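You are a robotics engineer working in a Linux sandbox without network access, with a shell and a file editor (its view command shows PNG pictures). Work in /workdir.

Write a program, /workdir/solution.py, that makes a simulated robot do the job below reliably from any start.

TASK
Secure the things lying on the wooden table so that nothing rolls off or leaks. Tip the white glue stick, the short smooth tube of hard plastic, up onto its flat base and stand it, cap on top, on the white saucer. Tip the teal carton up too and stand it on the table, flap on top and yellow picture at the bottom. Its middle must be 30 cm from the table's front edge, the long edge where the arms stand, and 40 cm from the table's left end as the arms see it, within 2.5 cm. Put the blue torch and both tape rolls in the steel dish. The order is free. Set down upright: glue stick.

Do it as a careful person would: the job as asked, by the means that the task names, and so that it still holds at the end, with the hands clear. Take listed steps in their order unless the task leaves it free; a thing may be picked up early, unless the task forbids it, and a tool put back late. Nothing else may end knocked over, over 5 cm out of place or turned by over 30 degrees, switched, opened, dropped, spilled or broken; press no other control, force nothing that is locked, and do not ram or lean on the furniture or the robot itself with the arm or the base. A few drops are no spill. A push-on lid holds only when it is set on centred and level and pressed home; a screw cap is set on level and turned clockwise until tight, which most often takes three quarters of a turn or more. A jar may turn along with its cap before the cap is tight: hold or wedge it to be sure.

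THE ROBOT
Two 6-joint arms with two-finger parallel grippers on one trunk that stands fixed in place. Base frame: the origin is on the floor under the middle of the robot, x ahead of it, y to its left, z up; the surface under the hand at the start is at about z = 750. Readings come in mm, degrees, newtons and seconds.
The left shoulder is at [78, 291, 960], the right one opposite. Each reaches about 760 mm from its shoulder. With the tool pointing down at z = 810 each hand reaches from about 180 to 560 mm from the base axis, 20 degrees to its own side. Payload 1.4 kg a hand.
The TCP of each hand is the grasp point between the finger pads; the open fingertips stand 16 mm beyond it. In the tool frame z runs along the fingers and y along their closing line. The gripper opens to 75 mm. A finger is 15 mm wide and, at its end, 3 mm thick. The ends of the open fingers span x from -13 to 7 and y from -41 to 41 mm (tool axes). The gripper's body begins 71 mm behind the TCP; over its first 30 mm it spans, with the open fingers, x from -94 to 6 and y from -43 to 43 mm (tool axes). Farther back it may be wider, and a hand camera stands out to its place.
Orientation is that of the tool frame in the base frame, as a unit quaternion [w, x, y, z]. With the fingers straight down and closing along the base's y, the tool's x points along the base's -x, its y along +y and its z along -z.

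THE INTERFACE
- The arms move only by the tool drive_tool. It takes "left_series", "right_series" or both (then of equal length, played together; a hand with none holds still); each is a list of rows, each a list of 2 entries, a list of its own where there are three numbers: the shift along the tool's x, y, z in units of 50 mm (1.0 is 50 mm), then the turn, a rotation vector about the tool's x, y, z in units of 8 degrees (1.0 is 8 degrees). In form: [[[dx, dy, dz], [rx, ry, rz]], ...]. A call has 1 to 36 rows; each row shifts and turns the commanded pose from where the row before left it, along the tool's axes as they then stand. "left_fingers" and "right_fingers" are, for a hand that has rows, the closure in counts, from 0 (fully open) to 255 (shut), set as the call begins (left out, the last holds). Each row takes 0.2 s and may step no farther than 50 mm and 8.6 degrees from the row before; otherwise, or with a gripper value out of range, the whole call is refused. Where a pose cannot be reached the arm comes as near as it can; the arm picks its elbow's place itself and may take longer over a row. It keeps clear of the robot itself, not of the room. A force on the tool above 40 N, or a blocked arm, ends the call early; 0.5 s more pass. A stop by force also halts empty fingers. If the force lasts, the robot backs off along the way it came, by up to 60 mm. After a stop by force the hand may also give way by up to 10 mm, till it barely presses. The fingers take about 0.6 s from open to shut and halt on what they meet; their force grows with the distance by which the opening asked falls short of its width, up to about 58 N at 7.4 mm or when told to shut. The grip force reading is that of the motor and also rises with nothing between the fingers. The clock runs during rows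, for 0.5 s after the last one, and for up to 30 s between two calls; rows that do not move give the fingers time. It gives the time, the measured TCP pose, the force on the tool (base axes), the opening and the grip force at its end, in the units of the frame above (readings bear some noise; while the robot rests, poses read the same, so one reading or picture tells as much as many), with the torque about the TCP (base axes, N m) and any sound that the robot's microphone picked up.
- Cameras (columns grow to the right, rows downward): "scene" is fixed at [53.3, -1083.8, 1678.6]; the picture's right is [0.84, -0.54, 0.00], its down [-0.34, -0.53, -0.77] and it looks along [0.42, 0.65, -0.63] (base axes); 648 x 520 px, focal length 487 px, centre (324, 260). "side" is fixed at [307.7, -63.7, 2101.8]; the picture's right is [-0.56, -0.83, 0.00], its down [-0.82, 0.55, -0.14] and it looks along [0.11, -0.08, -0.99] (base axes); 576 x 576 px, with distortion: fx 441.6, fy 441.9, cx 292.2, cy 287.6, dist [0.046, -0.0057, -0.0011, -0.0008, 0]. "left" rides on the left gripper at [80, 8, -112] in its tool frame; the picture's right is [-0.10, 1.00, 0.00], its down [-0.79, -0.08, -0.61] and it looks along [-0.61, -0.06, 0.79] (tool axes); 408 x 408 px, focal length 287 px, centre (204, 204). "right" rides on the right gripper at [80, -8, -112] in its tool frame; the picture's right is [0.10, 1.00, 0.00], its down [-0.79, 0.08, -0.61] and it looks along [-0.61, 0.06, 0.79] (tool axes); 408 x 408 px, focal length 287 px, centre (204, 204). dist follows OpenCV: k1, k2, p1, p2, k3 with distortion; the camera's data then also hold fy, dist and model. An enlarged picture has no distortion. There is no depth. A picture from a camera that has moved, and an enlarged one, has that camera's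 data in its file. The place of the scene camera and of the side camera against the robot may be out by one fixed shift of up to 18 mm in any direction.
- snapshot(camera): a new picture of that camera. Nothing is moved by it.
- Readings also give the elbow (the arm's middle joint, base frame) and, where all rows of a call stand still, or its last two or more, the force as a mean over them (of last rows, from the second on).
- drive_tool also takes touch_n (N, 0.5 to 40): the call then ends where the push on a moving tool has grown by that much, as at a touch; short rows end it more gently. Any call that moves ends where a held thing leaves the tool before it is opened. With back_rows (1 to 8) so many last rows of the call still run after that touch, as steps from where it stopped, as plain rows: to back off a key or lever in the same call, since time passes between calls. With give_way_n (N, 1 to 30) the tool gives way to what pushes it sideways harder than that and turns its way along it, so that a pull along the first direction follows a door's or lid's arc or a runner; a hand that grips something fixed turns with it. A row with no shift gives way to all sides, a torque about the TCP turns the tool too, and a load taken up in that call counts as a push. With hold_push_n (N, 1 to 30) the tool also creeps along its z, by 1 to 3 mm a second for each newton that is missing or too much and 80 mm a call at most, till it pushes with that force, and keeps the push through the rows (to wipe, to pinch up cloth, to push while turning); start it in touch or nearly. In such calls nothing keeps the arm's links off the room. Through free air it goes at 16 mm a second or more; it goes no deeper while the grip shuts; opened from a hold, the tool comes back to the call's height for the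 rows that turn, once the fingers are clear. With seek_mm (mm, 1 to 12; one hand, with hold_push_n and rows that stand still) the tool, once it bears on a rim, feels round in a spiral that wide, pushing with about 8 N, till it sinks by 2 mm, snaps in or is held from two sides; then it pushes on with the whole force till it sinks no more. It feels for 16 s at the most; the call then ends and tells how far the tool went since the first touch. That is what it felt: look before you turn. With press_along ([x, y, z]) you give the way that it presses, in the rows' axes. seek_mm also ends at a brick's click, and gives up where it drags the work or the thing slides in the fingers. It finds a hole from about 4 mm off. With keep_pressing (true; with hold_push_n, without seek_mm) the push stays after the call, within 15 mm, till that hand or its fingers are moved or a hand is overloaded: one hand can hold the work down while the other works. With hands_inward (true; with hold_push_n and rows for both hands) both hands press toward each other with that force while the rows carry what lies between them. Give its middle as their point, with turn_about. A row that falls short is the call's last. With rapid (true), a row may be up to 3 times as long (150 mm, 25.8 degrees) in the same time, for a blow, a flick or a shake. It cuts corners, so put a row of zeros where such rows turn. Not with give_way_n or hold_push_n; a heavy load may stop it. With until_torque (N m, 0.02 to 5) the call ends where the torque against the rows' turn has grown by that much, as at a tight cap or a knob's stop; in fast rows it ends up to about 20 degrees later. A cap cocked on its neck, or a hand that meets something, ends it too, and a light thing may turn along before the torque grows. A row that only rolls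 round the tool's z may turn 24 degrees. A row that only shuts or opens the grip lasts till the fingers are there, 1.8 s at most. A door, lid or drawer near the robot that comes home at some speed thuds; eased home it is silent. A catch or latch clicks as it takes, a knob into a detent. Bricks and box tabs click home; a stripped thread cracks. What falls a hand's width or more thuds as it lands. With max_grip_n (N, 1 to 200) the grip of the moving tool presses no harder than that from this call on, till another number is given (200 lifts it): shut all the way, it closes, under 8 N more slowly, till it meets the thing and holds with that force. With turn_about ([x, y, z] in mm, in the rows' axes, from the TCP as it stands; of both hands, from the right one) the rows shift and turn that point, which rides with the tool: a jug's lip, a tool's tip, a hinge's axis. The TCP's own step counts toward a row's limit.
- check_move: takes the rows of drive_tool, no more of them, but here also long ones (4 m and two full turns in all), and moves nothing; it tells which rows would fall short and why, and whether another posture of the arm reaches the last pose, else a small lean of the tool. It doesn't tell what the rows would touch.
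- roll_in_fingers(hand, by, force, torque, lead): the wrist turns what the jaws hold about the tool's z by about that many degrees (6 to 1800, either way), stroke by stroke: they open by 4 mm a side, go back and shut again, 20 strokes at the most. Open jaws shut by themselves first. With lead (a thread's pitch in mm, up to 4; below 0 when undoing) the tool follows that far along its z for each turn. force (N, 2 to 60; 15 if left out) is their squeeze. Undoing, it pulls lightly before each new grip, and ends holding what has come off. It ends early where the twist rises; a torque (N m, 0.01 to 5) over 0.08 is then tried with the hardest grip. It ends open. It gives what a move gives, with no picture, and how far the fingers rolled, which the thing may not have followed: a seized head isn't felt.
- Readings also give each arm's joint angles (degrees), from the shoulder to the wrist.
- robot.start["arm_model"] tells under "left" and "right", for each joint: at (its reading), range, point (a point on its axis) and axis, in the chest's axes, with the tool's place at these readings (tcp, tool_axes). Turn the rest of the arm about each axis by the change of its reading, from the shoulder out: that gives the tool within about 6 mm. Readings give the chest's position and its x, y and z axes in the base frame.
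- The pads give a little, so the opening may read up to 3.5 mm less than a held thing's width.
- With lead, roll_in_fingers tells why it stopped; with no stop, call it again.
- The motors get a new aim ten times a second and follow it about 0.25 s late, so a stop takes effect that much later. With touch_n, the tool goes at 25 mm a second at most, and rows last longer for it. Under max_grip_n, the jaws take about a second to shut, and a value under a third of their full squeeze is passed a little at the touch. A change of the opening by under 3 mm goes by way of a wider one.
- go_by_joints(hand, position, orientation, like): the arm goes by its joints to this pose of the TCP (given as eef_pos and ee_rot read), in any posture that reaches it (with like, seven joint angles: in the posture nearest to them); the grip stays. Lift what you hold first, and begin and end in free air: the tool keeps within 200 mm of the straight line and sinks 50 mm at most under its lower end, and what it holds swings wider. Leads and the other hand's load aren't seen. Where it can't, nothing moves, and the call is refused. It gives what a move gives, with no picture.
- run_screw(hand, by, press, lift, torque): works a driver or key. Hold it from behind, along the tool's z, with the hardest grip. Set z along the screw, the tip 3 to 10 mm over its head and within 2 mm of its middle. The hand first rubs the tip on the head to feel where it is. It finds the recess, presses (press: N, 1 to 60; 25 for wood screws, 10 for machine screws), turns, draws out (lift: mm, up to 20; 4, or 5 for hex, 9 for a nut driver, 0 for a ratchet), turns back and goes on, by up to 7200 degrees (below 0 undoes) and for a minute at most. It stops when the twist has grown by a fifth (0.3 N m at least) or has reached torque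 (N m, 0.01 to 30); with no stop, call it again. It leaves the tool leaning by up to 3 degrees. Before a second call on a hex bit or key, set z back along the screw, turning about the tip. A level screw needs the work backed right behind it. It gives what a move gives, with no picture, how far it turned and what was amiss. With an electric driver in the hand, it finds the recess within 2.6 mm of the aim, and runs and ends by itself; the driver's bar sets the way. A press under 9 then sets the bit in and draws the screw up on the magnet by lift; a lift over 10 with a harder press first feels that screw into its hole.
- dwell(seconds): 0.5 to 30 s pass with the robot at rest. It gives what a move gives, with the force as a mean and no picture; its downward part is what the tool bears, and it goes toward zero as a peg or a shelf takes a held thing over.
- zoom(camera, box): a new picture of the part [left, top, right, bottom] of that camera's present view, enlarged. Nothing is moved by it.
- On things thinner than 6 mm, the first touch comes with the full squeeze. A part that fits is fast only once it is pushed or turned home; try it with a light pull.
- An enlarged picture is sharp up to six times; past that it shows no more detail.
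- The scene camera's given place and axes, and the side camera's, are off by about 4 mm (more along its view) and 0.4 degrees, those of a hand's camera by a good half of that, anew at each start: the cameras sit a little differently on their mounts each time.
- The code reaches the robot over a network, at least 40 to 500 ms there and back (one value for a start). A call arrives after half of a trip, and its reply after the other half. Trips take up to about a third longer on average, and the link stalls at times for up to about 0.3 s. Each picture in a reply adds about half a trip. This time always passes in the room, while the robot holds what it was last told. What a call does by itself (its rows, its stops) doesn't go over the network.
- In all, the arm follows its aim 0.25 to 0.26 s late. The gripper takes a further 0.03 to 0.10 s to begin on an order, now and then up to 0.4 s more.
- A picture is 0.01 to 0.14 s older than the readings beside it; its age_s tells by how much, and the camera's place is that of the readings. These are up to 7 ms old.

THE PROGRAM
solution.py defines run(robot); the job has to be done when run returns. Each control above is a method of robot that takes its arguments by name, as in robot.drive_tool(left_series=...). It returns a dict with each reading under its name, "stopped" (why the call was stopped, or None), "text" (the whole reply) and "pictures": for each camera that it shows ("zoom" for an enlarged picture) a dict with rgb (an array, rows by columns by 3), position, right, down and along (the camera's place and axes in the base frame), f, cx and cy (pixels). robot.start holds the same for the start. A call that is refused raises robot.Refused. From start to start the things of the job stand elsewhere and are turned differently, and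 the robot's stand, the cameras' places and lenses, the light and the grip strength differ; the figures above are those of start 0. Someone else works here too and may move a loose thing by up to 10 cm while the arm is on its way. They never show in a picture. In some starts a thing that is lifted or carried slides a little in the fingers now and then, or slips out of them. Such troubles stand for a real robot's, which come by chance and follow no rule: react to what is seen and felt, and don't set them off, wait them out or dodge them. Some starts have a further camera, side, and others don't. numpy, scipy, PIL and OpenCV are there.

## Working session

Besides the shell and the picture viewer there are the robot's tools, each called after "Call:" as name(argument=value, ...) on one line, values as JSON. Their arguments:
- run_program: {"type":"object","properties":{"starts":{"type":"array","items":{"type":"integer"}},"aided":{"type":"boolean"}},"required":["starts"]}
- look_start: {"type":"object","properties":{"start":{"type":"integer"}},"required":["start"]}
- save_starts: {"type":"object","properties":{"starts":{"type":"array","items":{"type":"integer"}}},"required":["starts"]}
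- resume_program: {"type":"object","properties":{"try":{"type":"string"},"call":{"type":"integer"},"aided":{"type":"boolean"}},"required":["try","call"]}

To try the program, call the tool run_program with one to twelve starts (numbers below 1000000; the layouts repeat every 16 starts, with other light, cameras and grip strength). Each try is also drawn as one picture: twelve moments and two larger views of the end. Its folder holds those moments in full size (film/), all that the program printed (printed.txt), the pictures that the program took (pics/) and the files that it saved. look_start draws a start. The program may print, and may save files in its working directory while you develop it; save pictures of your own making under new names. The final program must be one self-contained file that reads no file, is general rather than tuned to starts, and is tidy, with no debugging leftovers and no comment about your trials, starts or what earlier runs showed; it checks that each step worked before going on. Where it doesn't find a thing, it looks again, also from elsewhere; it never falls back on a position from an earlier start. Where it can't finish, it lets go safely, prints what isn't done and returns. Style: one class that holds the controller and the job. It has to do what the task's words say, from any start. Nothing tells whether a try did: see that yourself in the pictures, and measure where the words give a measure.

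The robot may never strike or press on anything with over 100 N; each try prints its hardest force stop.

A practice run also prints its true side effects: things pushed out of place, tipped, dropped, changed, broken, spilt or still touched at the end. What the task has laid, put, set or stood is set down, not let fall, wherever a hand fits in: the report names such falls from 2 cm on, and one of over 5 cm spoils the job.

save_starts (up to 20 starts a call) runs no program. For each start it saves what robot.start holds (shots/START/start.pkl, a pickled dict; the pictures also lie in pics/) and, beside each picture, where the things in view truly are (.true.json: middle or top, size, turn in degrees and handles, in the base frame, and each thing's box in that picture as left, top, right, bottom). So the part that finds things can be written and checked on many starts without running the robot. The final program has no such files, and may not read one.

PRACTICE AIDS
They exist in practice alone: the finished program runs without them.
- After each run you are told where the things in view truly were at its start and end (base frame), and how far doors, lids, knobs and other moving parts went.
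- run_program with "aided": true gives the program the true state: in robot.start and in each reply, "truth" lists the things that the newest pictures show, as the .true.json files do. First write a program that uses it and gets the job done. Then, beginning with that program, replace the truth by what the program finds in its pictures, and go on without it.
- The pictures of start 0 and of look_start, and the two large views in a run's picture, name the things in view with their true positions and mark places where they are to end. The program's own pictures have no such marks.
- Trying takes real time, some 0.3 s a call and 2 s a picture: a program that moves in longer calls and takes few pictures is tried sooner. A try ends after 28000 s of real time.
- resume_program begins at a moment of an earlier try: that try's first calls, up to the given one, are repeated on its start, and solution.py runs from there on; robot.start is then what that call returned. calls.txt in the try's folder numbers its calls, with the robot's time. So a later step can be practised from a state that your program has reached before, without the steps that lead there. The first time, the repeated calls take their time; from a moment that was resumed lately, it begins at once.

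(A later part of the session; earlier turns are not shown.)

```bash
cd /workdir/dev; cat src/50_things.py
```

```text
    # ---------------------------------------------------------------- finding things

    @staticmethod
    def ring(power, count=32):
        """Points round a section of half widths 1."""
        angles = np.linspace(0, 2 * np.pi, count, endpoint=False)
        points = np.c_[np.cos(angles), np.sin(angles)]
        return points / (abs(points) ** power).sum(1, keepdims=True) ** (1 / power)

    def model(self, name):
        """A thing that is not yet found, with the corners of its shape and points and normals on its skin."""
        thing = self.Thing(name, **SHAPES[name])
        rings, section = np.array(thing.rings, float), self.ring(thing.power)
        thing.length, thing.half = np.ptp(rings[:, 0]), rings[:, 1:].max(0)
        thing.corners = np.vstack([np.c_[section * ring[1:], np.full(32, ring[0])] for ring in rings])
        section = section[::2]
        outward = np.sign(section) * abs(section) ** (thing.power - 1)
        outward = np.c_[outward / np.linalg.norm(outward, axis=1, keepdims=True), np.zeros(16)]
        skin = [(section * [np.interp(z, rings[:, 0], half) for half in rings.T[1:]], z, outward)
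                for z in np.linspace(rings[0, 0], rings[-1, 0], int(thing.length / 11) + 3)]
        skin += [(section * ring[1:] * share, ring[0] + share * way / 5, np.tile(way * Z, (16, 1)))
                 for ring, way in ((rings[0], -1), (rings[-1], 1)) for share in (0.4, 0.86)]
        thing.skin = np.vstack([np.c_[across, np.full(16, z)] for across, z, _ in skin])
        thing.normals = np.vstack([normals for _, _, normals in skin])
        thing.rests = [self.pose(height * Z, tilt * Y) @ self.pose(turn=spin * Z) for spin, tilt, height in thing.rests]
        return thing

    def silhouette(self, shot, points):
        spots = np.clip(self.project(shot, points), -5000, 5000)
        return cv2.fillConvexPoly(np.zeros(shot.rgb.shape[:2], np.uint8), cv2.convexHull(np.int32(spots)), 1)

    def colours(self, shot):
        """Masks of the picture's colours, judged against the wood so that the light doesn't matter."""
        if not hasattr(shot, "masks"):
            wood = shot.rgb[self.is_wood(shot.rgb)]
            if len(wood) > 3000 or shot.camera not in self.wood:
                self.wood[shot.camera] = np.median(wood, 0) if len(wood) else np.array([67, 64, 36])
            rgb = (cv2.GaussianBlur(shot.rgb, (0, 0), 0.7) + 0.5) / self.wood[shot.camera]
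            red, light, blue = np.log(rgb[..., 0] / rgb[..., 1]), rgb[..., 1], np.log(rgb[..., 2] / rgb[..., 1])
            warmth = red + 0.22 * blue
            seen = cv2.erode(np.uint8(shot.rgb.any(-1)), np.ones((3, 3))) > 0
            for part in getattr(shot, "hidden", ()):
                seen[cv2.dilate(self.silhouette(shot, part), np.ones((11, 11))) > 0] = False
            masks = {"pink": (warmth > 0.19) & (blue > 0.05), "blue": (warmth < -0.16) & (blue > 0.55 - 0.3 * red)}
            masks["teal"] = (warmth < -0.11) & (blue > 0.14) & ~masks["blue"]
            coloured = masks["pink"] | masks["blue"] | masks["teal"]
            masks["grey"] = (blue > 0.35) & ~coloured
            masks.update(pale=masks["grey"] & (light > 0.55), dark=(blue > 0.26) & (light < 0.75) & ~masks["blue"] & ~masks["pink"],
                         unwood=masks["grey"] | coloured, unteal=~masks["teal"], seen=seen)
            shot.masks = {name: np.float32(mask & seen) for name, mask in masks.items()}
            shot.light = np.float32(np.log(light))
        return shot.masks

    def canvas(self, shot, thing):
        """Layers that tell where a picture has the thing's colours, how bright it is, and where it ends."""
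        masks = self.colours(shot)
        return cv2.merge([np.max([masks[name] for name in thing.colours], 0), shot.light, masks["seen"]])

    def outline(self, shot, thing, pose, count):
        """Points on the thing's outline as the camera sees it, and the outward direction at each."""
        corners = self.carry(pose, thing.corners)
        spots = self.project(shot, corners)
        order = cv2.convexHull(np.float32(spots), returnPoints=False)[:, 0]
        order = np.r_[order, order[0]]
        run = np.r_[0, np.cumsum(np.linalg.norm(np.diff(spots[order], axis=0), axis=1))]
        marks = (np.arange(count) + 0.5) / count * run[-1]
        index = np.searchsorted(run, marks) - 1
        first, edge = corners[order[index]], np.diff(corners[order], axis=0)[index]
        points = first + edge * ((marks - run[index]) / np.diff(run)[index])[:, None]
        outward = np.cross(edge, points - shot.pose[:3, 3])
        outward *= np.sign((outward * (points - corners.mean(0))).sum(1, keepdims=True))
        return points, outward / np.linalg.norm(outward, axis=1, keepdims=True)

    def matches(self, shot, canvas, thing, pose, shifts, gap, count=48):
        """How well outline and colour bands match the picture, from 0 to 1, for the pose under each shift."""
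        def under(image, points):
            return self.sample(image, self.project(shot, shifts[:, None] + points))

        points, outward = self.outline(shot, thing, pose, count)
        depth = gap * np.resize([1, 0.4], count)[:, None] * outward
        inner, outer = under(canvas, points - depth), under(canvas, points + depth)
        edge = np.maximum(1 - outer[..., 0], 0.5 * np.minimum(1, abs(inner[..., 1] - outer[..., 1]) / 0.3))
        match = (inner[..., 0] * edge * outer[..., 2]).sum(1) / np.maximum(outer[..., 2].sum(1), 0.45 * count)
        toward = (shot.pose[:3, 3] - pose[:3, 3]) @ pose[:3, :3]
        for low, high, colour, share in thing.bands:
            band = (thing.skin[:, 2] > low) & (thing.skin[:, 2] < high)
            facing = thing.normals[band] @ toward / np.linalg.norm(toward)
            if facing.max() < 0.04:
                continue
            points = self.carry(pose, thing.skin[band][facing >= 0.7 * facing.max()])
            seen = under(shot.masks["seen"], points).sum(1)
            match *= 0.4 + 0.6 * np.minimum(1, (under(shot.masks[colour], points).sum(1) + 1) / (share * seen + 1))
        return match

    def contrasts(self, shot, canvas, thing, pose, shifts, gap, count=48):
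        """How much of the outline runs along a step in brightness, whatever the colours, under each shift."""
        points, outward = self.outline(shot, thing, pose, count)
        inner, outer = (self.sample(canvas, self.project(shot, shifts[:, None] + points + depth * gap * outward))
                        for depth in (-0.55, 0.55))
        step, seen = abs(inner[..., 1] - outer[..., 1]), inner[..., 2] * outer[..., 2]
        return (seen * step / (step + 0.06)).sum(1) / np.maximum(seen.sum(1), 0.3 * count)

    def refine(self, shot, thing, pose, steps=(3, 1.5, 0.7), axes=np.eye(3), measure=None):
        """The best match near a pose, shifted along the first two axes and turned about the third."""
        canvas, measure = self.canvas(shot, thing), measure or self.matches
        grid = np.array(list(product(range(-3, 4), repeat=2))) @ axes[:, :2].T
        reach = np.linalg.norm(np.cross(thing.corners @ pose[:3, :3].T, axes[:, 2]), axis=1).max()
        turns = [0] if thing.power == 2 and abs(pose[:3, 2] @ axes[:, 2]) > 0.95 else range(-3, 4)
        for step in steps:
            trials = np.outer(turns, axes[:, 2]) * np.degrees(step / reach)
            found = np.array([measure(shot, canvas, thing, self.nudge(pose, np.r_[0, 0, 0, turn]),
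                                      grid * step, 1 + 1.2 * step, 96) for turn in trials])
            weights = np.exp((found - found.max()) / 0.012)
            pose = self.nudge(pose, np.r_[weights.sum(0) @ grid * step, weights.sum(1) @ trials] / weights.sum())
        return pose, measure(shot, canvas, thing, pose, np.zeros((1, 3)), 3.5, 96)[0]

    def cap_first(self, shot, pose):
        """The glue stick's pose with z towards the seam of its cap, and how clearly the seam shows."""
        toward = (shot.pose[:3, 3] - pose[:3, 3]) @ pose[:3, :3]
        around = np.arctan2(toward[1], toward[0]) + np.radians(np.arange(-40, 41, 10))
        along = np.arange(-24, 24.1, 0.25)
        points = 10 * np.c_[np.cos(around), np.sin(around), 0 * around][:, None] + along[:, None] * Z
        light = self.sample(np.log(shot.rgb.sum(-1) + 1), self.project(shot, self.carry(pose, points))).mean(0)
        dip = np.minimum(np.roll(light, 8), np.roll(light, -8)) - light
        ahead, behind = (dip[abs(along - seam) < 4.5].max() for seam in (14.8, -14.8))
        return (pose if ahead >= behind else pose @ self.pose(turn=180 * Y)), abs(ahead - behind)

    def inside(self, vessel, points, margin=0.0):
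        """Which points are over the dish or saucer, at least a margin in from its rim."""
        if vessel.pose is None:
            return np.zeros(points.shape[:-1], bool)
        local = (points - vessel.pose[:3, 3]) @ vessel.pose[:3, :2]
        return (abs(local / (vessel.half - margin)) ** vessel.power).sum(-1) < 1

    def floor(self, points):
        """The height of what a thing would rest on there."""
        return TABLE + sum(vessel.hollow[-1][2] * self.inside(vessel, points, 8) for vessel in (self.dish, self.saucer))

    def on_table(self, points):
        """How far points are in from the table's front edge and left end, whichever is less."""
        return (((points - self.corner[:3, 3]) @ self.corner[:3, :2]) * [1, -1]).min(-1)

    def search(self, shot, thing, allowed=lambda points: True):
        """The best match of a thing that rests anywhere in the picture where it is allowed: pose and match."""
        canvas, size = self.canvas(shot, thing), max(thing.length, 2 * thing.half.max())
        pitch = np.clip(thing.half.min() / 2.5, 4, 9)
        shape = (int(MAP[2] / pitch), int(MAP[3] / pitch))
        places = np.concatenate([np.moveaxis(np.indices(shape), 0, -1) * pitch + MAP[:2], np.full(shape + (1,), TABLE)], -1)
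        places[..., 2] = TABLE if thing.hollow else self.floor(places)
        free = (self.on_table(places) > -10) & allowed(places)
        best = (None, 0.0)
        for rest in thing.rests:
            middle = TABLE + self.carry(rest, thing.corners)[:, 2].mean()
            telling, filled = (self.from_above(shot, np.ascontiguousarray(layer), MAP[:2], shape, pitch, middle)
                               for layer in (shot.masks[thing.colours[0]], canvas[..., 0]))
            wide, narrow = int(size / 2 / pitch) | 1, int(2 * thing.half.min() / pitch) | 1
            seeds = places[free & (cv2.blur(telling, (wide, wide)) > 0.1) & (cv2.blur(filled, (narrow, narrow)) > 0.35)]
            cells = np.floor(seeds[:, :2] / (0.2 * np.linalg.norm(shot.pose[:3, 3] - seeds[:1]) + 30)) @ [1000, 1]
            upright = abs(rest[2, 2]) > 0.9
            span = 1 if upright and thing.power == 2 else 360 if len(thing.bands) > 1 and not upright else 180
            found, tried = [], []
            for cell in np.unique(cells):
                group = seeds[cells == cell]
                for heading in np.arange(0, span, np.degrees(2.6 * pitch / size)):
                    pose = self.pose(group.mean(0), heading * Z) @ rest
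                    fits = self.matches(shot, canvas, thing, pose, group - group.mean(0), 1.4 * pitch, 40)
                    found.append((fits.max(), self.pose(group[fits.argmax()], heading * Z) @ rest))
            for fit, pose in sorted(found, key=lambda item: -item[0]):
                if len(tried) < 4 and fit > 0.15 and all(abs(pose - other)[:3, 3].max() > 15
                                                         or abs(pose - other)[:3, :3].max() > 0.5 for other in tried):
                    tried.append(pose)
                    best = max(best, self.confirm(shot, thing, pose), key=lambda item: item[1])
        return best

    def confirm(self, shot, thing, pose):
        """Refine a resting thing's pose; only a tube with the seam of a cap counts as the glue stick."""
        pose, match = self.refine(shot, thing, pose)
        if thing is self.stick:
            pose, seam = self.cap_first(shot, pose)
            match *= np.clip(0.4 + seam / 0.05, 0, 1)
        return pose, match

    def find_corner(self, shot):
        """The table top's front left corner, as a pose with x along the left end and y along the front edge."""
        masks = self.colours(shot)
        wood = self.from_above(shot, masks["seen"] - masks["unwood"], MAP[:2], MAP[2:]) > 0.5
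        wood = cv2.morphologyEx(np.uint8(wood), cv2.MORPH_OPEN, np.ones((9, 9)))
        labels, sizes = cv2.connectedComponentsWithStats(wood)[1:3]
        top = labels == 1 + sizes[1:, cv2.CC_STAT_AREA].argmax()
        seen = self.from_above(shot, masks["seen"], MAP[:2], MAP[2:]) > 0.5
        edges = []
        for axis, cells in enumerate((np.c_[top.argmax(0), np.arange(MAP[3])][top.any(0)],
                                      np.c_[np.arange(MAP[2]), MAP[3] - 1 - top[:, ::-1].argmax(1)][top.any(1)])):
            outward = np.array([(-1, 0), (0, 1)][axis])
            cells = cells[seen[tuple(np.clip(cells + 6 * outward, 0, np.array(MAP[2:]) - 1).T)]]
            if len(cells) < 100:
                raise self.Trouble("the table's edges aren't seen")
            points, eye = cells + MAP[:2] + 0.5 * outward, shot.pose[:3, 3]
            if (eye[:2] - np.median(points, 0)) @ outward > 0:
                # From this side the outline is the lower edge of the board.
                points = points + (points - eye[:2]) * TABLE_THICKNESS / (eye[2] - TABLE)
            edges.append(points)
        front, left = edges
        line = least_squares(lambda line: front[:, 0] - line[0] - line[1] * front[:, 1],
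                             [np.median(front[:, 0]), 0], loss="cauchy").x
        frame = self.pose([line[0], 0, TABLE], -np.degrees(np.arctan(line[1])) * Z)
        self.corner = frame @ self.pose(np.median((left - frame[:2, 3]) @ frame[:2, 1]) * Y)

    def map_clutter(self, shot):
        """How high everything else on the table can be at most, from what it hides of the wood."""
        other = self.colours(shot)["unwood"].copy()
        for thing in self.things:
            if thing.pose is not None:
                corners = self.carry(thing.pose, thing.corners)
                other[cv2.dilate(self.silhouette(shot, np.r_[corners, corners * [1, 1, 0] + TABLE * Z] if thing.hollow
                                                 else corners), np.ones((15, 15))) > 0] = 0
        shape = (MAP[2] // 2, MAP[3] // 2)
        places = np.concatenate([np.moveaxis(np.indices(shape), 0, -1) * 2.0 + MAP[:2], np.zeros(shape + (1,))], -1)
        solid = np.uint8((self.on_table(places) > 6) & (self.from_above(shot, other, MAP[:2], shape, 2, TABLE) > 0.5))
        solid = cv2.morphologyEx(solid, cv2.MORPH_OPEN, np.ones((4, 4))) > 0
        self.clutter = np.zeros(shape, np.float32)
        for height in TABLE + np.arange(8, 160, 8):
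            self.clutter[solid] = height
            solid &= self.from_above(shot, other, MAP[:2], shape, 2, height) > 0.5
```

```bash
cd /workdir/dev; cat src/60_plan.py; cat dbg.py dbgcls.py rec.py; cat st.py m.py ed.py
```

```text
    # ---------------------------------------------------------------- planning

    @staticmethod
    def finger_points(opening, way):
        """Points on one finger, from its tip back to its root."""
        return np.array([(x, way * (opening / 2 + y), z) for z in (16, 8, 0, -12, -26, -42, -58)
                         for x in (np.interp(z, [-58, 0, 16], [-38, -13, -4]), 7)
                         for y in (0, np.interp(z, [-58, 0, 16], [28, 6, 3]))])

    def hand_points(self, opening):
        """Points on the fingers, their slides, the gripper's body and the camera, in the tool frame."""
        slides = product((-90, -64, -16), np.outer([-1, 1], [opening / 2, opening / 2 + 28]).ravel(), [-58])
        body = product((-94, -69, -44, -19, 6), (-43, -22, 0, 22, 43), [-69])
        neck = [(-76, 0, -120), (-44, -32, -120), (-44, 32, -120), (20, 0, -113), (50, 0, -113)]
        camera = product((77, 99), (-19, 19), (-109, -131))
        return np.vstack([self.finger_points(opening, -1), self.finger_points(opening, 1), *slides, *body, *neck, *camera])

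    def heights(self, without=None):
        """The height of everything on the table, widened by each of the gaps."""
        top = cv2.resize(self.clutter, MAP[:1:-1], interpolation=cv2.INTER_NEAREST)
        for thing in self.things:
            if thing.pose is None or thing is without:
                continue
            corners = self.carry(thing.pose, thing.corners)
            slabs = [(corners[at:at + 64], corners[at:at + 64, 2].max()) for at in range(0, len(corners) - 32, 32)]
            if thing.hollow:
                rings = np.vstack([np.linspace(*pair, 9) for pair in zip(thing.hollow, thing.hollow[1:])])
                slabs = [(self.carry(thing.pose, np.c_[self.ring(thing.power) * ring[:2], np.zeros(32)]), TABLE + ring[2])
                         for ring in rings]
            layer = np.zeros_like(top)
            for points, height in slabs:
                cv2.fillConvexPoly(layer, cv2.convexHull(np.int32(np.round(points[:, 1::-1] - MAP[1::-1]))), height)
            top = np.maximum(top, layer)
        layers = []
        for step in np.diff(GAPS, prepend=0):
            top = cv2.dilate(top, cv2.getStructuringElement(cv2.MORPH_ELLIPSE, (2 * step + 1,) * 2))
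            layers.append(top)
        return cv2.merge(layers)

    def gaps(self, heights, points):
        """How far points are from the things on the table, as far as the gaps tell it."""
        return np.minimum(np.float32(GAPS), points[..., 2:] - self.on_map(heights, points)).max(-1)

    def room(self, side, joints, points, heights, sink=0.0):
        """The least distance of these points of the hand, and of the wrist, from things, table and the robot's stand."""
        motors = self.forward(side, joints + self.errors[side][:6])[1] + self.errors[side][6:9]
        wrist = (motors[:, :, None] + 42 * np.array([X, -X, Y, -Y, -Z])).reshape(len(joints), -1, 3)
        world = np.float32(np.concatenate([self.carry(self.tool_at(side, joints), points), wrist], 1))
        stand = np.maximum(world[..., 0] - self.errors[side][6] - STAND_FRONT, world[..., 2] - STAND_TOP)
        world[..., 2] -= sink
        # The fingertips may come close to the table, since that is how they reach round a thing.
        spare = 10 * np.r_[(points[:, 2] > -30) & (abs(points[:, 0]) < 30), np.zeros(wrist.shape[1])]
        return np.minimum(np.minimum(self.gaps(heights, world), stand - 3), world[..., 2] - TABLE - 2 + spare).min(1)

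    def fitness(self, side, tools, away, opening, heights, ample):
        """How well an arm can work at each pose and leave it along the way given: 1 is good, 0 is barely."""
        shape = tools.shape[:-2]
        stops = [self.joints_for(side, poses.reshape(-1, 4, 4)) for poses in (tools, self.pose(away) @ tools)]
        score = np.minimum((np.minimum(stops[0][1], stops[1][1]) - 2) / 7, 1.2)
        points = self.hand_points(opening)
        for joints, _ in stops:
            left = np.flatnonzero(score > 0)
            for part in np.array_split(left, len(left) // 4000 + 1) if len(left) else ():
                score[part] = np.minimum(score[part], self.room(side, joints[part], points, heights) / ample)
        return score.reshape(shape)

    def way_out(self, thing, poses, tools):
        """The hand comes to and leaves a low thing from above, and a tall one along the fingers."""
        tall = np.ptp(self.carry(poses, thing.corners[::4])[..., 2], axis=-1) > 65
        return np.where(tall[..., None], -55 * tools[..., :3, 2], LIFT * Z)

    def grasps(self, thing):
        """Ways to grip the thing as it rests, in its own frame, with the width gripped and a liking for each."""
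        spin, tilt, grip = np.array(list(product(np.arange(0, 360, thing.repeat), np.arange(-180, 180, 5),
                                                 range(len(thing.grips))))).T
        local = (self.pose(np.take(thing.grips, grip)[:, None] * Z, spin[:, None] * Z)
                 @ self.pose(turn=tilt[:, None] * X) @ self.pose(turn=-90 * Z))
        tools = thing.pose @ local
        lean = np.degrees(np.arccos(np.clip(-tools[:, 2, 2], -1, 1)))
        corners = self.carry(thing.pose, thing.corners)[:, 2]
        lowest = self.carry(tools, self.finger_points(0, 1))[..., 2].min(1)
        tools[:, 2, 3] += np.maximum(corners.min() + thing.lowest - lowest, 0)
        local = np.linalg.inv(thing.pose) @ tools
        skin = self.carry(np.linalg.inv(local), thing.skin)
        behind = ((skin[..., 0] > -100) & (skin[..., 0] < 14) & (skin[..., 2] < -58)).any(1)
        at_camera = np.linalg.norm(skin - [88, 0, -120], axis=-1).min(1) < 32
        steepest = 80 if np.ptp(corners) > 65 else 26 if thing in self.rolls else 46
        keep = (abs(tools[:, 2, 1]) < 0.06) & (lean < steepest) & ~behind & ~at_camera
        near = abs(thing.skin[:, 2] - thing.grips[0]) < 12
        widths = np.ptp(skin[:, near, 1], axis=1)
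        return local[keep], widths[keep], (-0.08 * grip - 0.15 * (lean / 40) ** 2)[keep]

    def carton_goal(self):
        return self.carry(self.corner, np.array([[CARTON_FROM_FRONT, -CARTON_FROM_LEFT, 0]]))[0]

    def resting(self, thing):
        """The thing's pose with its place and heading taken out."""
        rest = min(thing.rests, key=lambda rest: abs(rest[2, :3] - thing.pose[2, :3]).sum())
        return rest

    def goals(self, thing, heights):
        """Poses in which the thing may end, and what each is worth."""
        headings = self.pose(turn=np.arange(0, 360, 10)[:, None] * Z)
        if thing is self.carton or thing is self.stick:
            middle = self.carton_goal() if thing is self.carton else self.saucer.pose[:3, 3] + 5 * Z
            shifts = np.r_[[[0, 0, 0]], np.c_[9 * self.ring(2, 6), np.zeros(6)]]
            poses = (self.pose(middle + shifts + thing.length / 2 * Z)[:, None] @ headings).reshape(-1, 4, 4)
            free = self.gaps(heights, self.carry(poses, thing.skin) + 12 * Z).min(1)
            return poses, np.minimum(free / 8, 1.2) - 0.03 * np.linalg.norm(poses[:, :2, 3] - middle[:2], axis=1)
        # The torch lies along one side of the dish and the rolls along the other, a finger apart.
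        if thing is self.torch:
            slots = np.array(list(product((-4, 0, 4), (-14, -12, -9, -5, 0, 5, 9, 12, 14), [0])))
            worth = 1.3 - 0.06 * (14 - abs(slots[:, 1]))
            headings = self.pose(turn=np.array([-6, 0, 6, 174, 180, 186])[:, None] * Z)
        else:
            slots = np.array(list(product((-52, -42, -35, -29, -24, -12, 0, 12, 24, 29, 35, 42, 52),
                                          (-27, -24, -21, -17, -9, 0, 9, 17, 21, 24, 27), [0])))
            worth = 1.3 - 0.025 * abs(abs(slots[:, 0]) - 29) - 0.015 * abs(abs(slots[:, 1]) - 23)
            headings = headings[::2]
        others = [other for other in self.rolls if other is not thing and self.is_done(other)]
        if others and not self.is_done(self.torch):
            lane = (others[0].pose - self.dish.pose)[:3, 3] @ self.dish.pose[:3, 1]
            worth = worth - 0.5 * ((slots[:, 1] * lane < 0) != (thing is self.torch))
        poses = self.dish.pose @ self.pose(slots + 4 * Z)[:, None] @ headings @ self.resting(thing)
        # A thing that grazes the dish's wall or a neighbour still slides into place.
        skin = self.carry(poses, thing.skin - 3 * thing.normals)
        skin[..., 2] -= 2.5
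        rise, near = np.moveaxis(np.maximum(self.on_map(heights, skin)[..., :2] - skin[..., 2:], 0).max(2), -1, 0)
        poses[..., 2, 3] += rise
        worth = worth[:, None] - 0.035 * rise - 0.008 * near
        best = np.argsort(-worth.max(1))[:10]
        return poses[best].reshape(-1, 4, 4), worth[best].ravel()

    def stopovers(self, thing, heights):
        """Free poses on the table where the thing can be laid down to be gripped anew."""
        spots = np.array(list(product(range(70, 400, 30), range(-690, -60, 30), [0])))
        poses = (self.corner @ self.pose(spots)[:, None] @ self.pose(turn=np.arange(0, 360, 15)[:, None] * Z)
                 @ self.resting(thing)).reshape(-1, 4, 4)
        skin = self.carry(poses, thing.skin[::3])
        skin[..., 2] = TABLE
        return poses[(self.gaps(heights, skin).min(1) >= GAPS[-1]) & (self.on_table(skin).min(1) > 45)]

    def openings(self, width, in_dish=False):
        return min(width + (8 if in_dish else 20), OPENING)

    def plan(self, thing):
        """The thing's next move: to its goal or, where no one grip serves well, to a stopover."""
        vessel = self.saucer if thing is self.stick else thing if thing is self.carton else self.dish
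        if thing.pose is None or vessel.pose is None:
            return None
        heights = self.heights(thing)
        grasps, widths, liking = self.grasps(thing)
        goals, worth = self.goals(thing, heights)
        if not len(grasps):
            return None

        def rate(side, poses, chosen, in_dish=False):
            tools = poses[:, None] @ grasps[chosen]
            return self.fitness(side, tools, self.way_out(thing, poses[:, None], tools),
                                self.openings(widths.max(), in_dish) - 2 * in_dish, heights, 4 if in_dish else 8)

        def best_of(values, count):
            return np.argsort(-values)[:max(1, min(count, (values > 0).sum()))]

        everything, moves, picks, ends = np.arange(len(grasps)), [], {}, {}
        for side in SIDES:
            picks[side] = rate(side, thing.pose[None], everything)[0]
            for tried, failed in thing.failures:
                picks[side] -= 0.4 * (tried == side) * (abs(grasps - failed)[:, :3, :3].max((1, 2)) < 0.2)
            ends[side] = np.minimum(rate(side, goals, everything, thing not in (self.carton, self.stick)), 1.2)
            ends[side] = np.minimum(ends[side], worth[:, None]) + 0.1 * np.minimum(ends[side], worth[:, None].max())
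            least = np.minimum(picks[side], ends[side])
            values = np.where(least > 0, least + liking + 0.1 * (picks[side] + worth[:, None]), -9)
            goal, grasp = np.unravel_index(values.argmax(), values.shape)
            moves.append((values.max(), side, grasp, goals[goal], True))
        if max(move[0] for move in moves) < 0.75 and thing.stopovers < 4:
            spots = self.stopovers(thing, heights)
            onward = np.full(len(spots), -9.0)
            for side in SIDES:
                end = ends[side].max(0)
                chosen = best_of(np.where(end > 0, end + liking, 0), 20)
                least = np.minimum(rate(side, spots, chosen), end[chosen])
                onward = np.maximum(onward, np.where(least > 0, least + liking[chosen], -9).max(1))
            spots, onward = spots[onward > -9], onward[onward > -9]
            for side in SIDES if len(spots) else ():
                chosen = best_of(np.where(picks[side] > 0, picks[side] + liking, 0), 20)
                least = np.minimum(rate(side, spots, chosen), picks[side][chosen])
                change = spots - thing.pose
                values = (np.minimum(np.where(least > 0, least + liking[chosen], -9), onward[:, None] + 0.2)
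                          + (0.3 * onward - 0.0004 * np.linalg.norm(change[:, :3, 3], axis=1)
                             - 0.02 * np.linalg.norm(change[:, :3, :3], axis=(1, 2)))[:, None] - 0.6)
                spot, grasp = np.unravel_index(values.argmax(), values.shape)
                moves.append((values.max(), side, chosen[grasp], spots[spot], False))
        value, side, grasp, goal, final = max(moves, key=lambda move: move[0])
        if value < -3:
            return None
        return SimpleNamespace(thing=thing, side=side, grasp=grasps[grasp], width=widths[grasp], goal=goal,
                               final=final, value=value, heights=heights, origin=None)

    def is_done(self, thing):
        if thing.pose is None:
            return False
        middle, upright = thing.pose[:3, 3], thing.pose[2, 2] > 0.98
        if thing is self.carton:
            return upright and np.linalg.norm((middle - self.carton_goal())[:2]) < 18
        if thing is self.stick:
            return upright and self.inside(self.saucer, middle, 35)
        return self.inside(self.dish, middle, 14)
from rec import Rec
from dbgcls import make_debug
def run(robot):
    import traceback
    R=Rec(robot); j=make_debug(TableJob,globals())(R)
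    try: j.work()
    except Exception: print(traceback.format_exc()[-900:])
    finally: R.save(); j.finish()
import numpy as np, cv2, time, pickle, os
from types import SimpleNamespace
from viz import draw
def make_debug(Base,G,outdir='.'):
    np.set_printoptions(precision=1,suppress=True,linewidth=200)
    class D(Base):
        def __init__(s,r):
            s.lines=[]; s.n=0; s.t0=time.process_time(); s.insearch=False; s.states=[]; super().__init__(r)
        def log(s,*a,show=False):
            n=len(s.robot.log) if not hasattr(type(s.robot),'End') else s.robot.i
            t=' '.join(str(x) for x in a); s.lines.append(f"[{n} t={s.reading['clock']:.0f} cpu={time.process_time()-s.t0:.0f}] "+t)
            if show: print(t)
        def finish(s):
            open(outdir+'/dbg.txt','w').write('\n'.join(s.lines)+'\n'); pickle.dump(s.states,open(outdir+'/states.pkl','wb'))
        def rel(s,p): return (p[:3,3]-s.corner[:3,3])@s.corner[:3,:3]
        def save(s,shot,things,tag):
            im=draw(s,shot,things)
            for part in getattr(shot,'hidden',()):
                cv2.polylines(im,[cv2.convexHull(np.int32(np.clip(s.project(shot,part),-5000,5000)))],True,(255,128,0),1)
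            cv2.putText(im,tag,(4,16),0,.55,(0,255,255),2); s.n+=1
            cv2.imwrite(f'{outdir}/d{s.n:02d}_{shot.camera}.jpg',im)
            sh=SimpleNamespace(**{k:v for k,v in vars(shot).items() if k not in('masks','light')}); sh.rgb=np.uint8(np.clip(shot.rgb,0,255))
            s.states.append(dict(n=s.n,tag=tag,shot=sh,poses=[t.pose for t in s.things],corner=s.corner,wood=dict(s.wood),
                                 tool={k:s.tool(k) for k in('left','right')},move=getattr(s,'mv',None)))
        def find_corner(s,shot):
            super().find_corner(shot); s.log('corner',s.corner[:3,3],s.turn_of(s.corner)[2].round(2),'sights',len(s.sights),show=True)
            for k in s.errors: s.log(k,s.errors[k],len(s.fingertips[k]))
        def search(s,shot,thing,*a):
            s.insearch=True; r=super().search(shot,thing,*a); s.insearch=False
            s.log('  search',shot.camera,thing.name,None if r[0] is None else r[0][:3,3],round(float(r[1]),2)); return r
        def confirm(s,shot,thing,pose):
            p,m=super().confirm(shot,thing,pose)
            if not s.insearch:
                s.log('  confirm',shot.camera,thing.name,p[:3,3],'d',(p-pose)[:2,3],s.turn_of(p@np.linalg.inv(pose))[2].round(1),round(float(m),2))
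                if shot.camera!='scene' or hasattr(shot,'hidden'): s.save(shot,[SimpleNamespace(**{**vars(thing),'pose':p,'match':m})],thing.name)
            return p,m
        def map_clutter(s,shot):
            super().map_clutter(shot); s.save(shot,s.things,'overview')
        def make(s,m):
            a=m.thing.pose@m.grasp; b=m.goal@m.grasp; L=lambda a:round(float(np.degrees(np.arccos(np.clip(-a[2,2],-1,1)))))
            s.mv=dict(name=m.thing.name,side=m.side,grasp=m.grasp,goal=m.goal,final=m.final,width=m.width)
            s.log(f'{m.thing.name[:5]} {m.side[0]} {"goal" if m.final else "stop"} v{m.value:.2f} lean {L(a)}>{L(b)}',m.goal[:3,3].round(),show=True)
            super().make(m)
        def settle(s,side,target,*a):
            n=len(s.robot.log); d0=(s.tool(side)-target)[:3,3]; r=super().settle(side,target,*a)
            s.log('  settle',d0,'->',(s.tool(side)-target)[:3,3],s.turn_of(s.tool(side)@np.linalg.inv(target)),'calls',len(s.robot.log)-n,'bias',s.bias[side]); return r
        def straight(s,side,target,*a,**k):
            super().straight(side,target,*a,**k)
            s.log('  straight',target[:3,3],'miss',(s.tool(side)-target)[:3,3],'F',np.array(s.reading[side+'_ft_force']),'w',s.reading[side+'_width'])
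        def travel(s,side,joints,*a):
            super().travel(side,joints,*a); s.log('  travel',side,np.array(joints),'miss',s.joints(side)-joints)
        def set_fingers(s,side,o,*a):
            r=super().set_fingers(side,o,*a); s.log('  fingers',round(float(o),1),'->',r,s.reading[side+'_grip_force']); return r
        def send(s,*a,**k):
            try: super().send(*a,**k)
            except s.Trouble as e: s.log('  STOP',s.reading['text'][:260].replace('\n',' | ')); raise
        def recover(s,m):
            s.log('RECOVER'); super().recover(m)
    return D
import pickle,copy,numpy as np,time
class Rec:
    """records every call and reply"""
    def __init__(s,robot): s.r=robot; s.start=robot.start; s.Refused=robot.Refused; s.log=[('start',{},robot.start)]
    def __getattr__(s,n):
        f=getattr(s.r,n)
        def g(**k):
            try: r=f(**k)
            except s.Refused as e: s.log.append((n,k,str(e))); raise
            s.log.append((n,k,r)); return r
        return g
    def save(s): pickle.dump(s.log,open('log.pkl','wb'))
class Replay:
    class Refused(Exception): pass
    class End(BaseException): pass
    def __init__(s,path): s.log=pickle.load(open(path+'/log.pkl','rb')); s.start=s.log[0][2]; s.i=0
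    def __getattr__(s,n):
        def g(**k):
            s.i+=1
            if s.i>=len(s.log): raise s.End('end of log')
            m,kk,r=s.log[s.i]
            if m!=n: raise s.End(f'call {s.i}: {n} but log has {m}')
            if isinstance(r,str): raise s.Refused(r)
            return r
        return g
import sys; sys.path.insert(0,'/workdir/dev')
from core import *
import pickle,glob,time
from viz import draw
from mont import mont
np.set_printoptions(precision=1,suppress=True,linewidth=200)
def states(run):
    d=glob.glob(f'/workdir/runs/{run}*')[0]; return {s['n']:s for s in pickle.load(open(d+'/states.pkl','rb'))}
def at(s):
    j=TableJob(SimpleNamespace(start=pickle.load(open('/workdir/shots/0/start.pkl','rb'))))
    for t,p in zip(j.things,s['poses']): t.pose=p
    j.corner=s['corner']; j.wood=dict(s['wood']); sh=SimpleNamespace(**vars(s['shot'])); sh.rgb=np.float32(sh.rgb); return j,sh
import sys,glob,cv2; sys.path.insert(0,'/workdir/dev')
from mont import mont
import numpy as np
d=glob.glob(f'/workdir/runs/{int(sys.argv[1]):03d}_*')[0]
fs=sorted(glob.glob(d+'/d*.jpg'))
if len(sys.argv)>2: fs=[f for f in fs if str(int(f.split('/')[-1][1:3])) in sys.argv[2:]]
else: fs=[f for f in fs if 'scene' not in f]
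ims=[cv2.imread(f) for f in fs]
for i,f in zip(ims,fs): cv2.putText(i,f.split('/')[-1][1:3],(4,36),0,.6,(255,255,255),2)
n=len(ims); cols=min(n,6 if n>12 else 4 if n>4 else 2); sz=min(1900//cols,900 if n<3 else 470)
cv2.imwrite('/workdir/pics/t.png',mont(ims,cols,(sz,sz)))
def edit(p,*pairs):
    p='/workdir/dev/src/'+p if '/' not in p else p
    s=open(p).read()
    for a,b in pairs:
        assert s.count(a)==1,(s.count(a),a)
        s=s.replace(a,b)
    open(p,'w').write(s)
```

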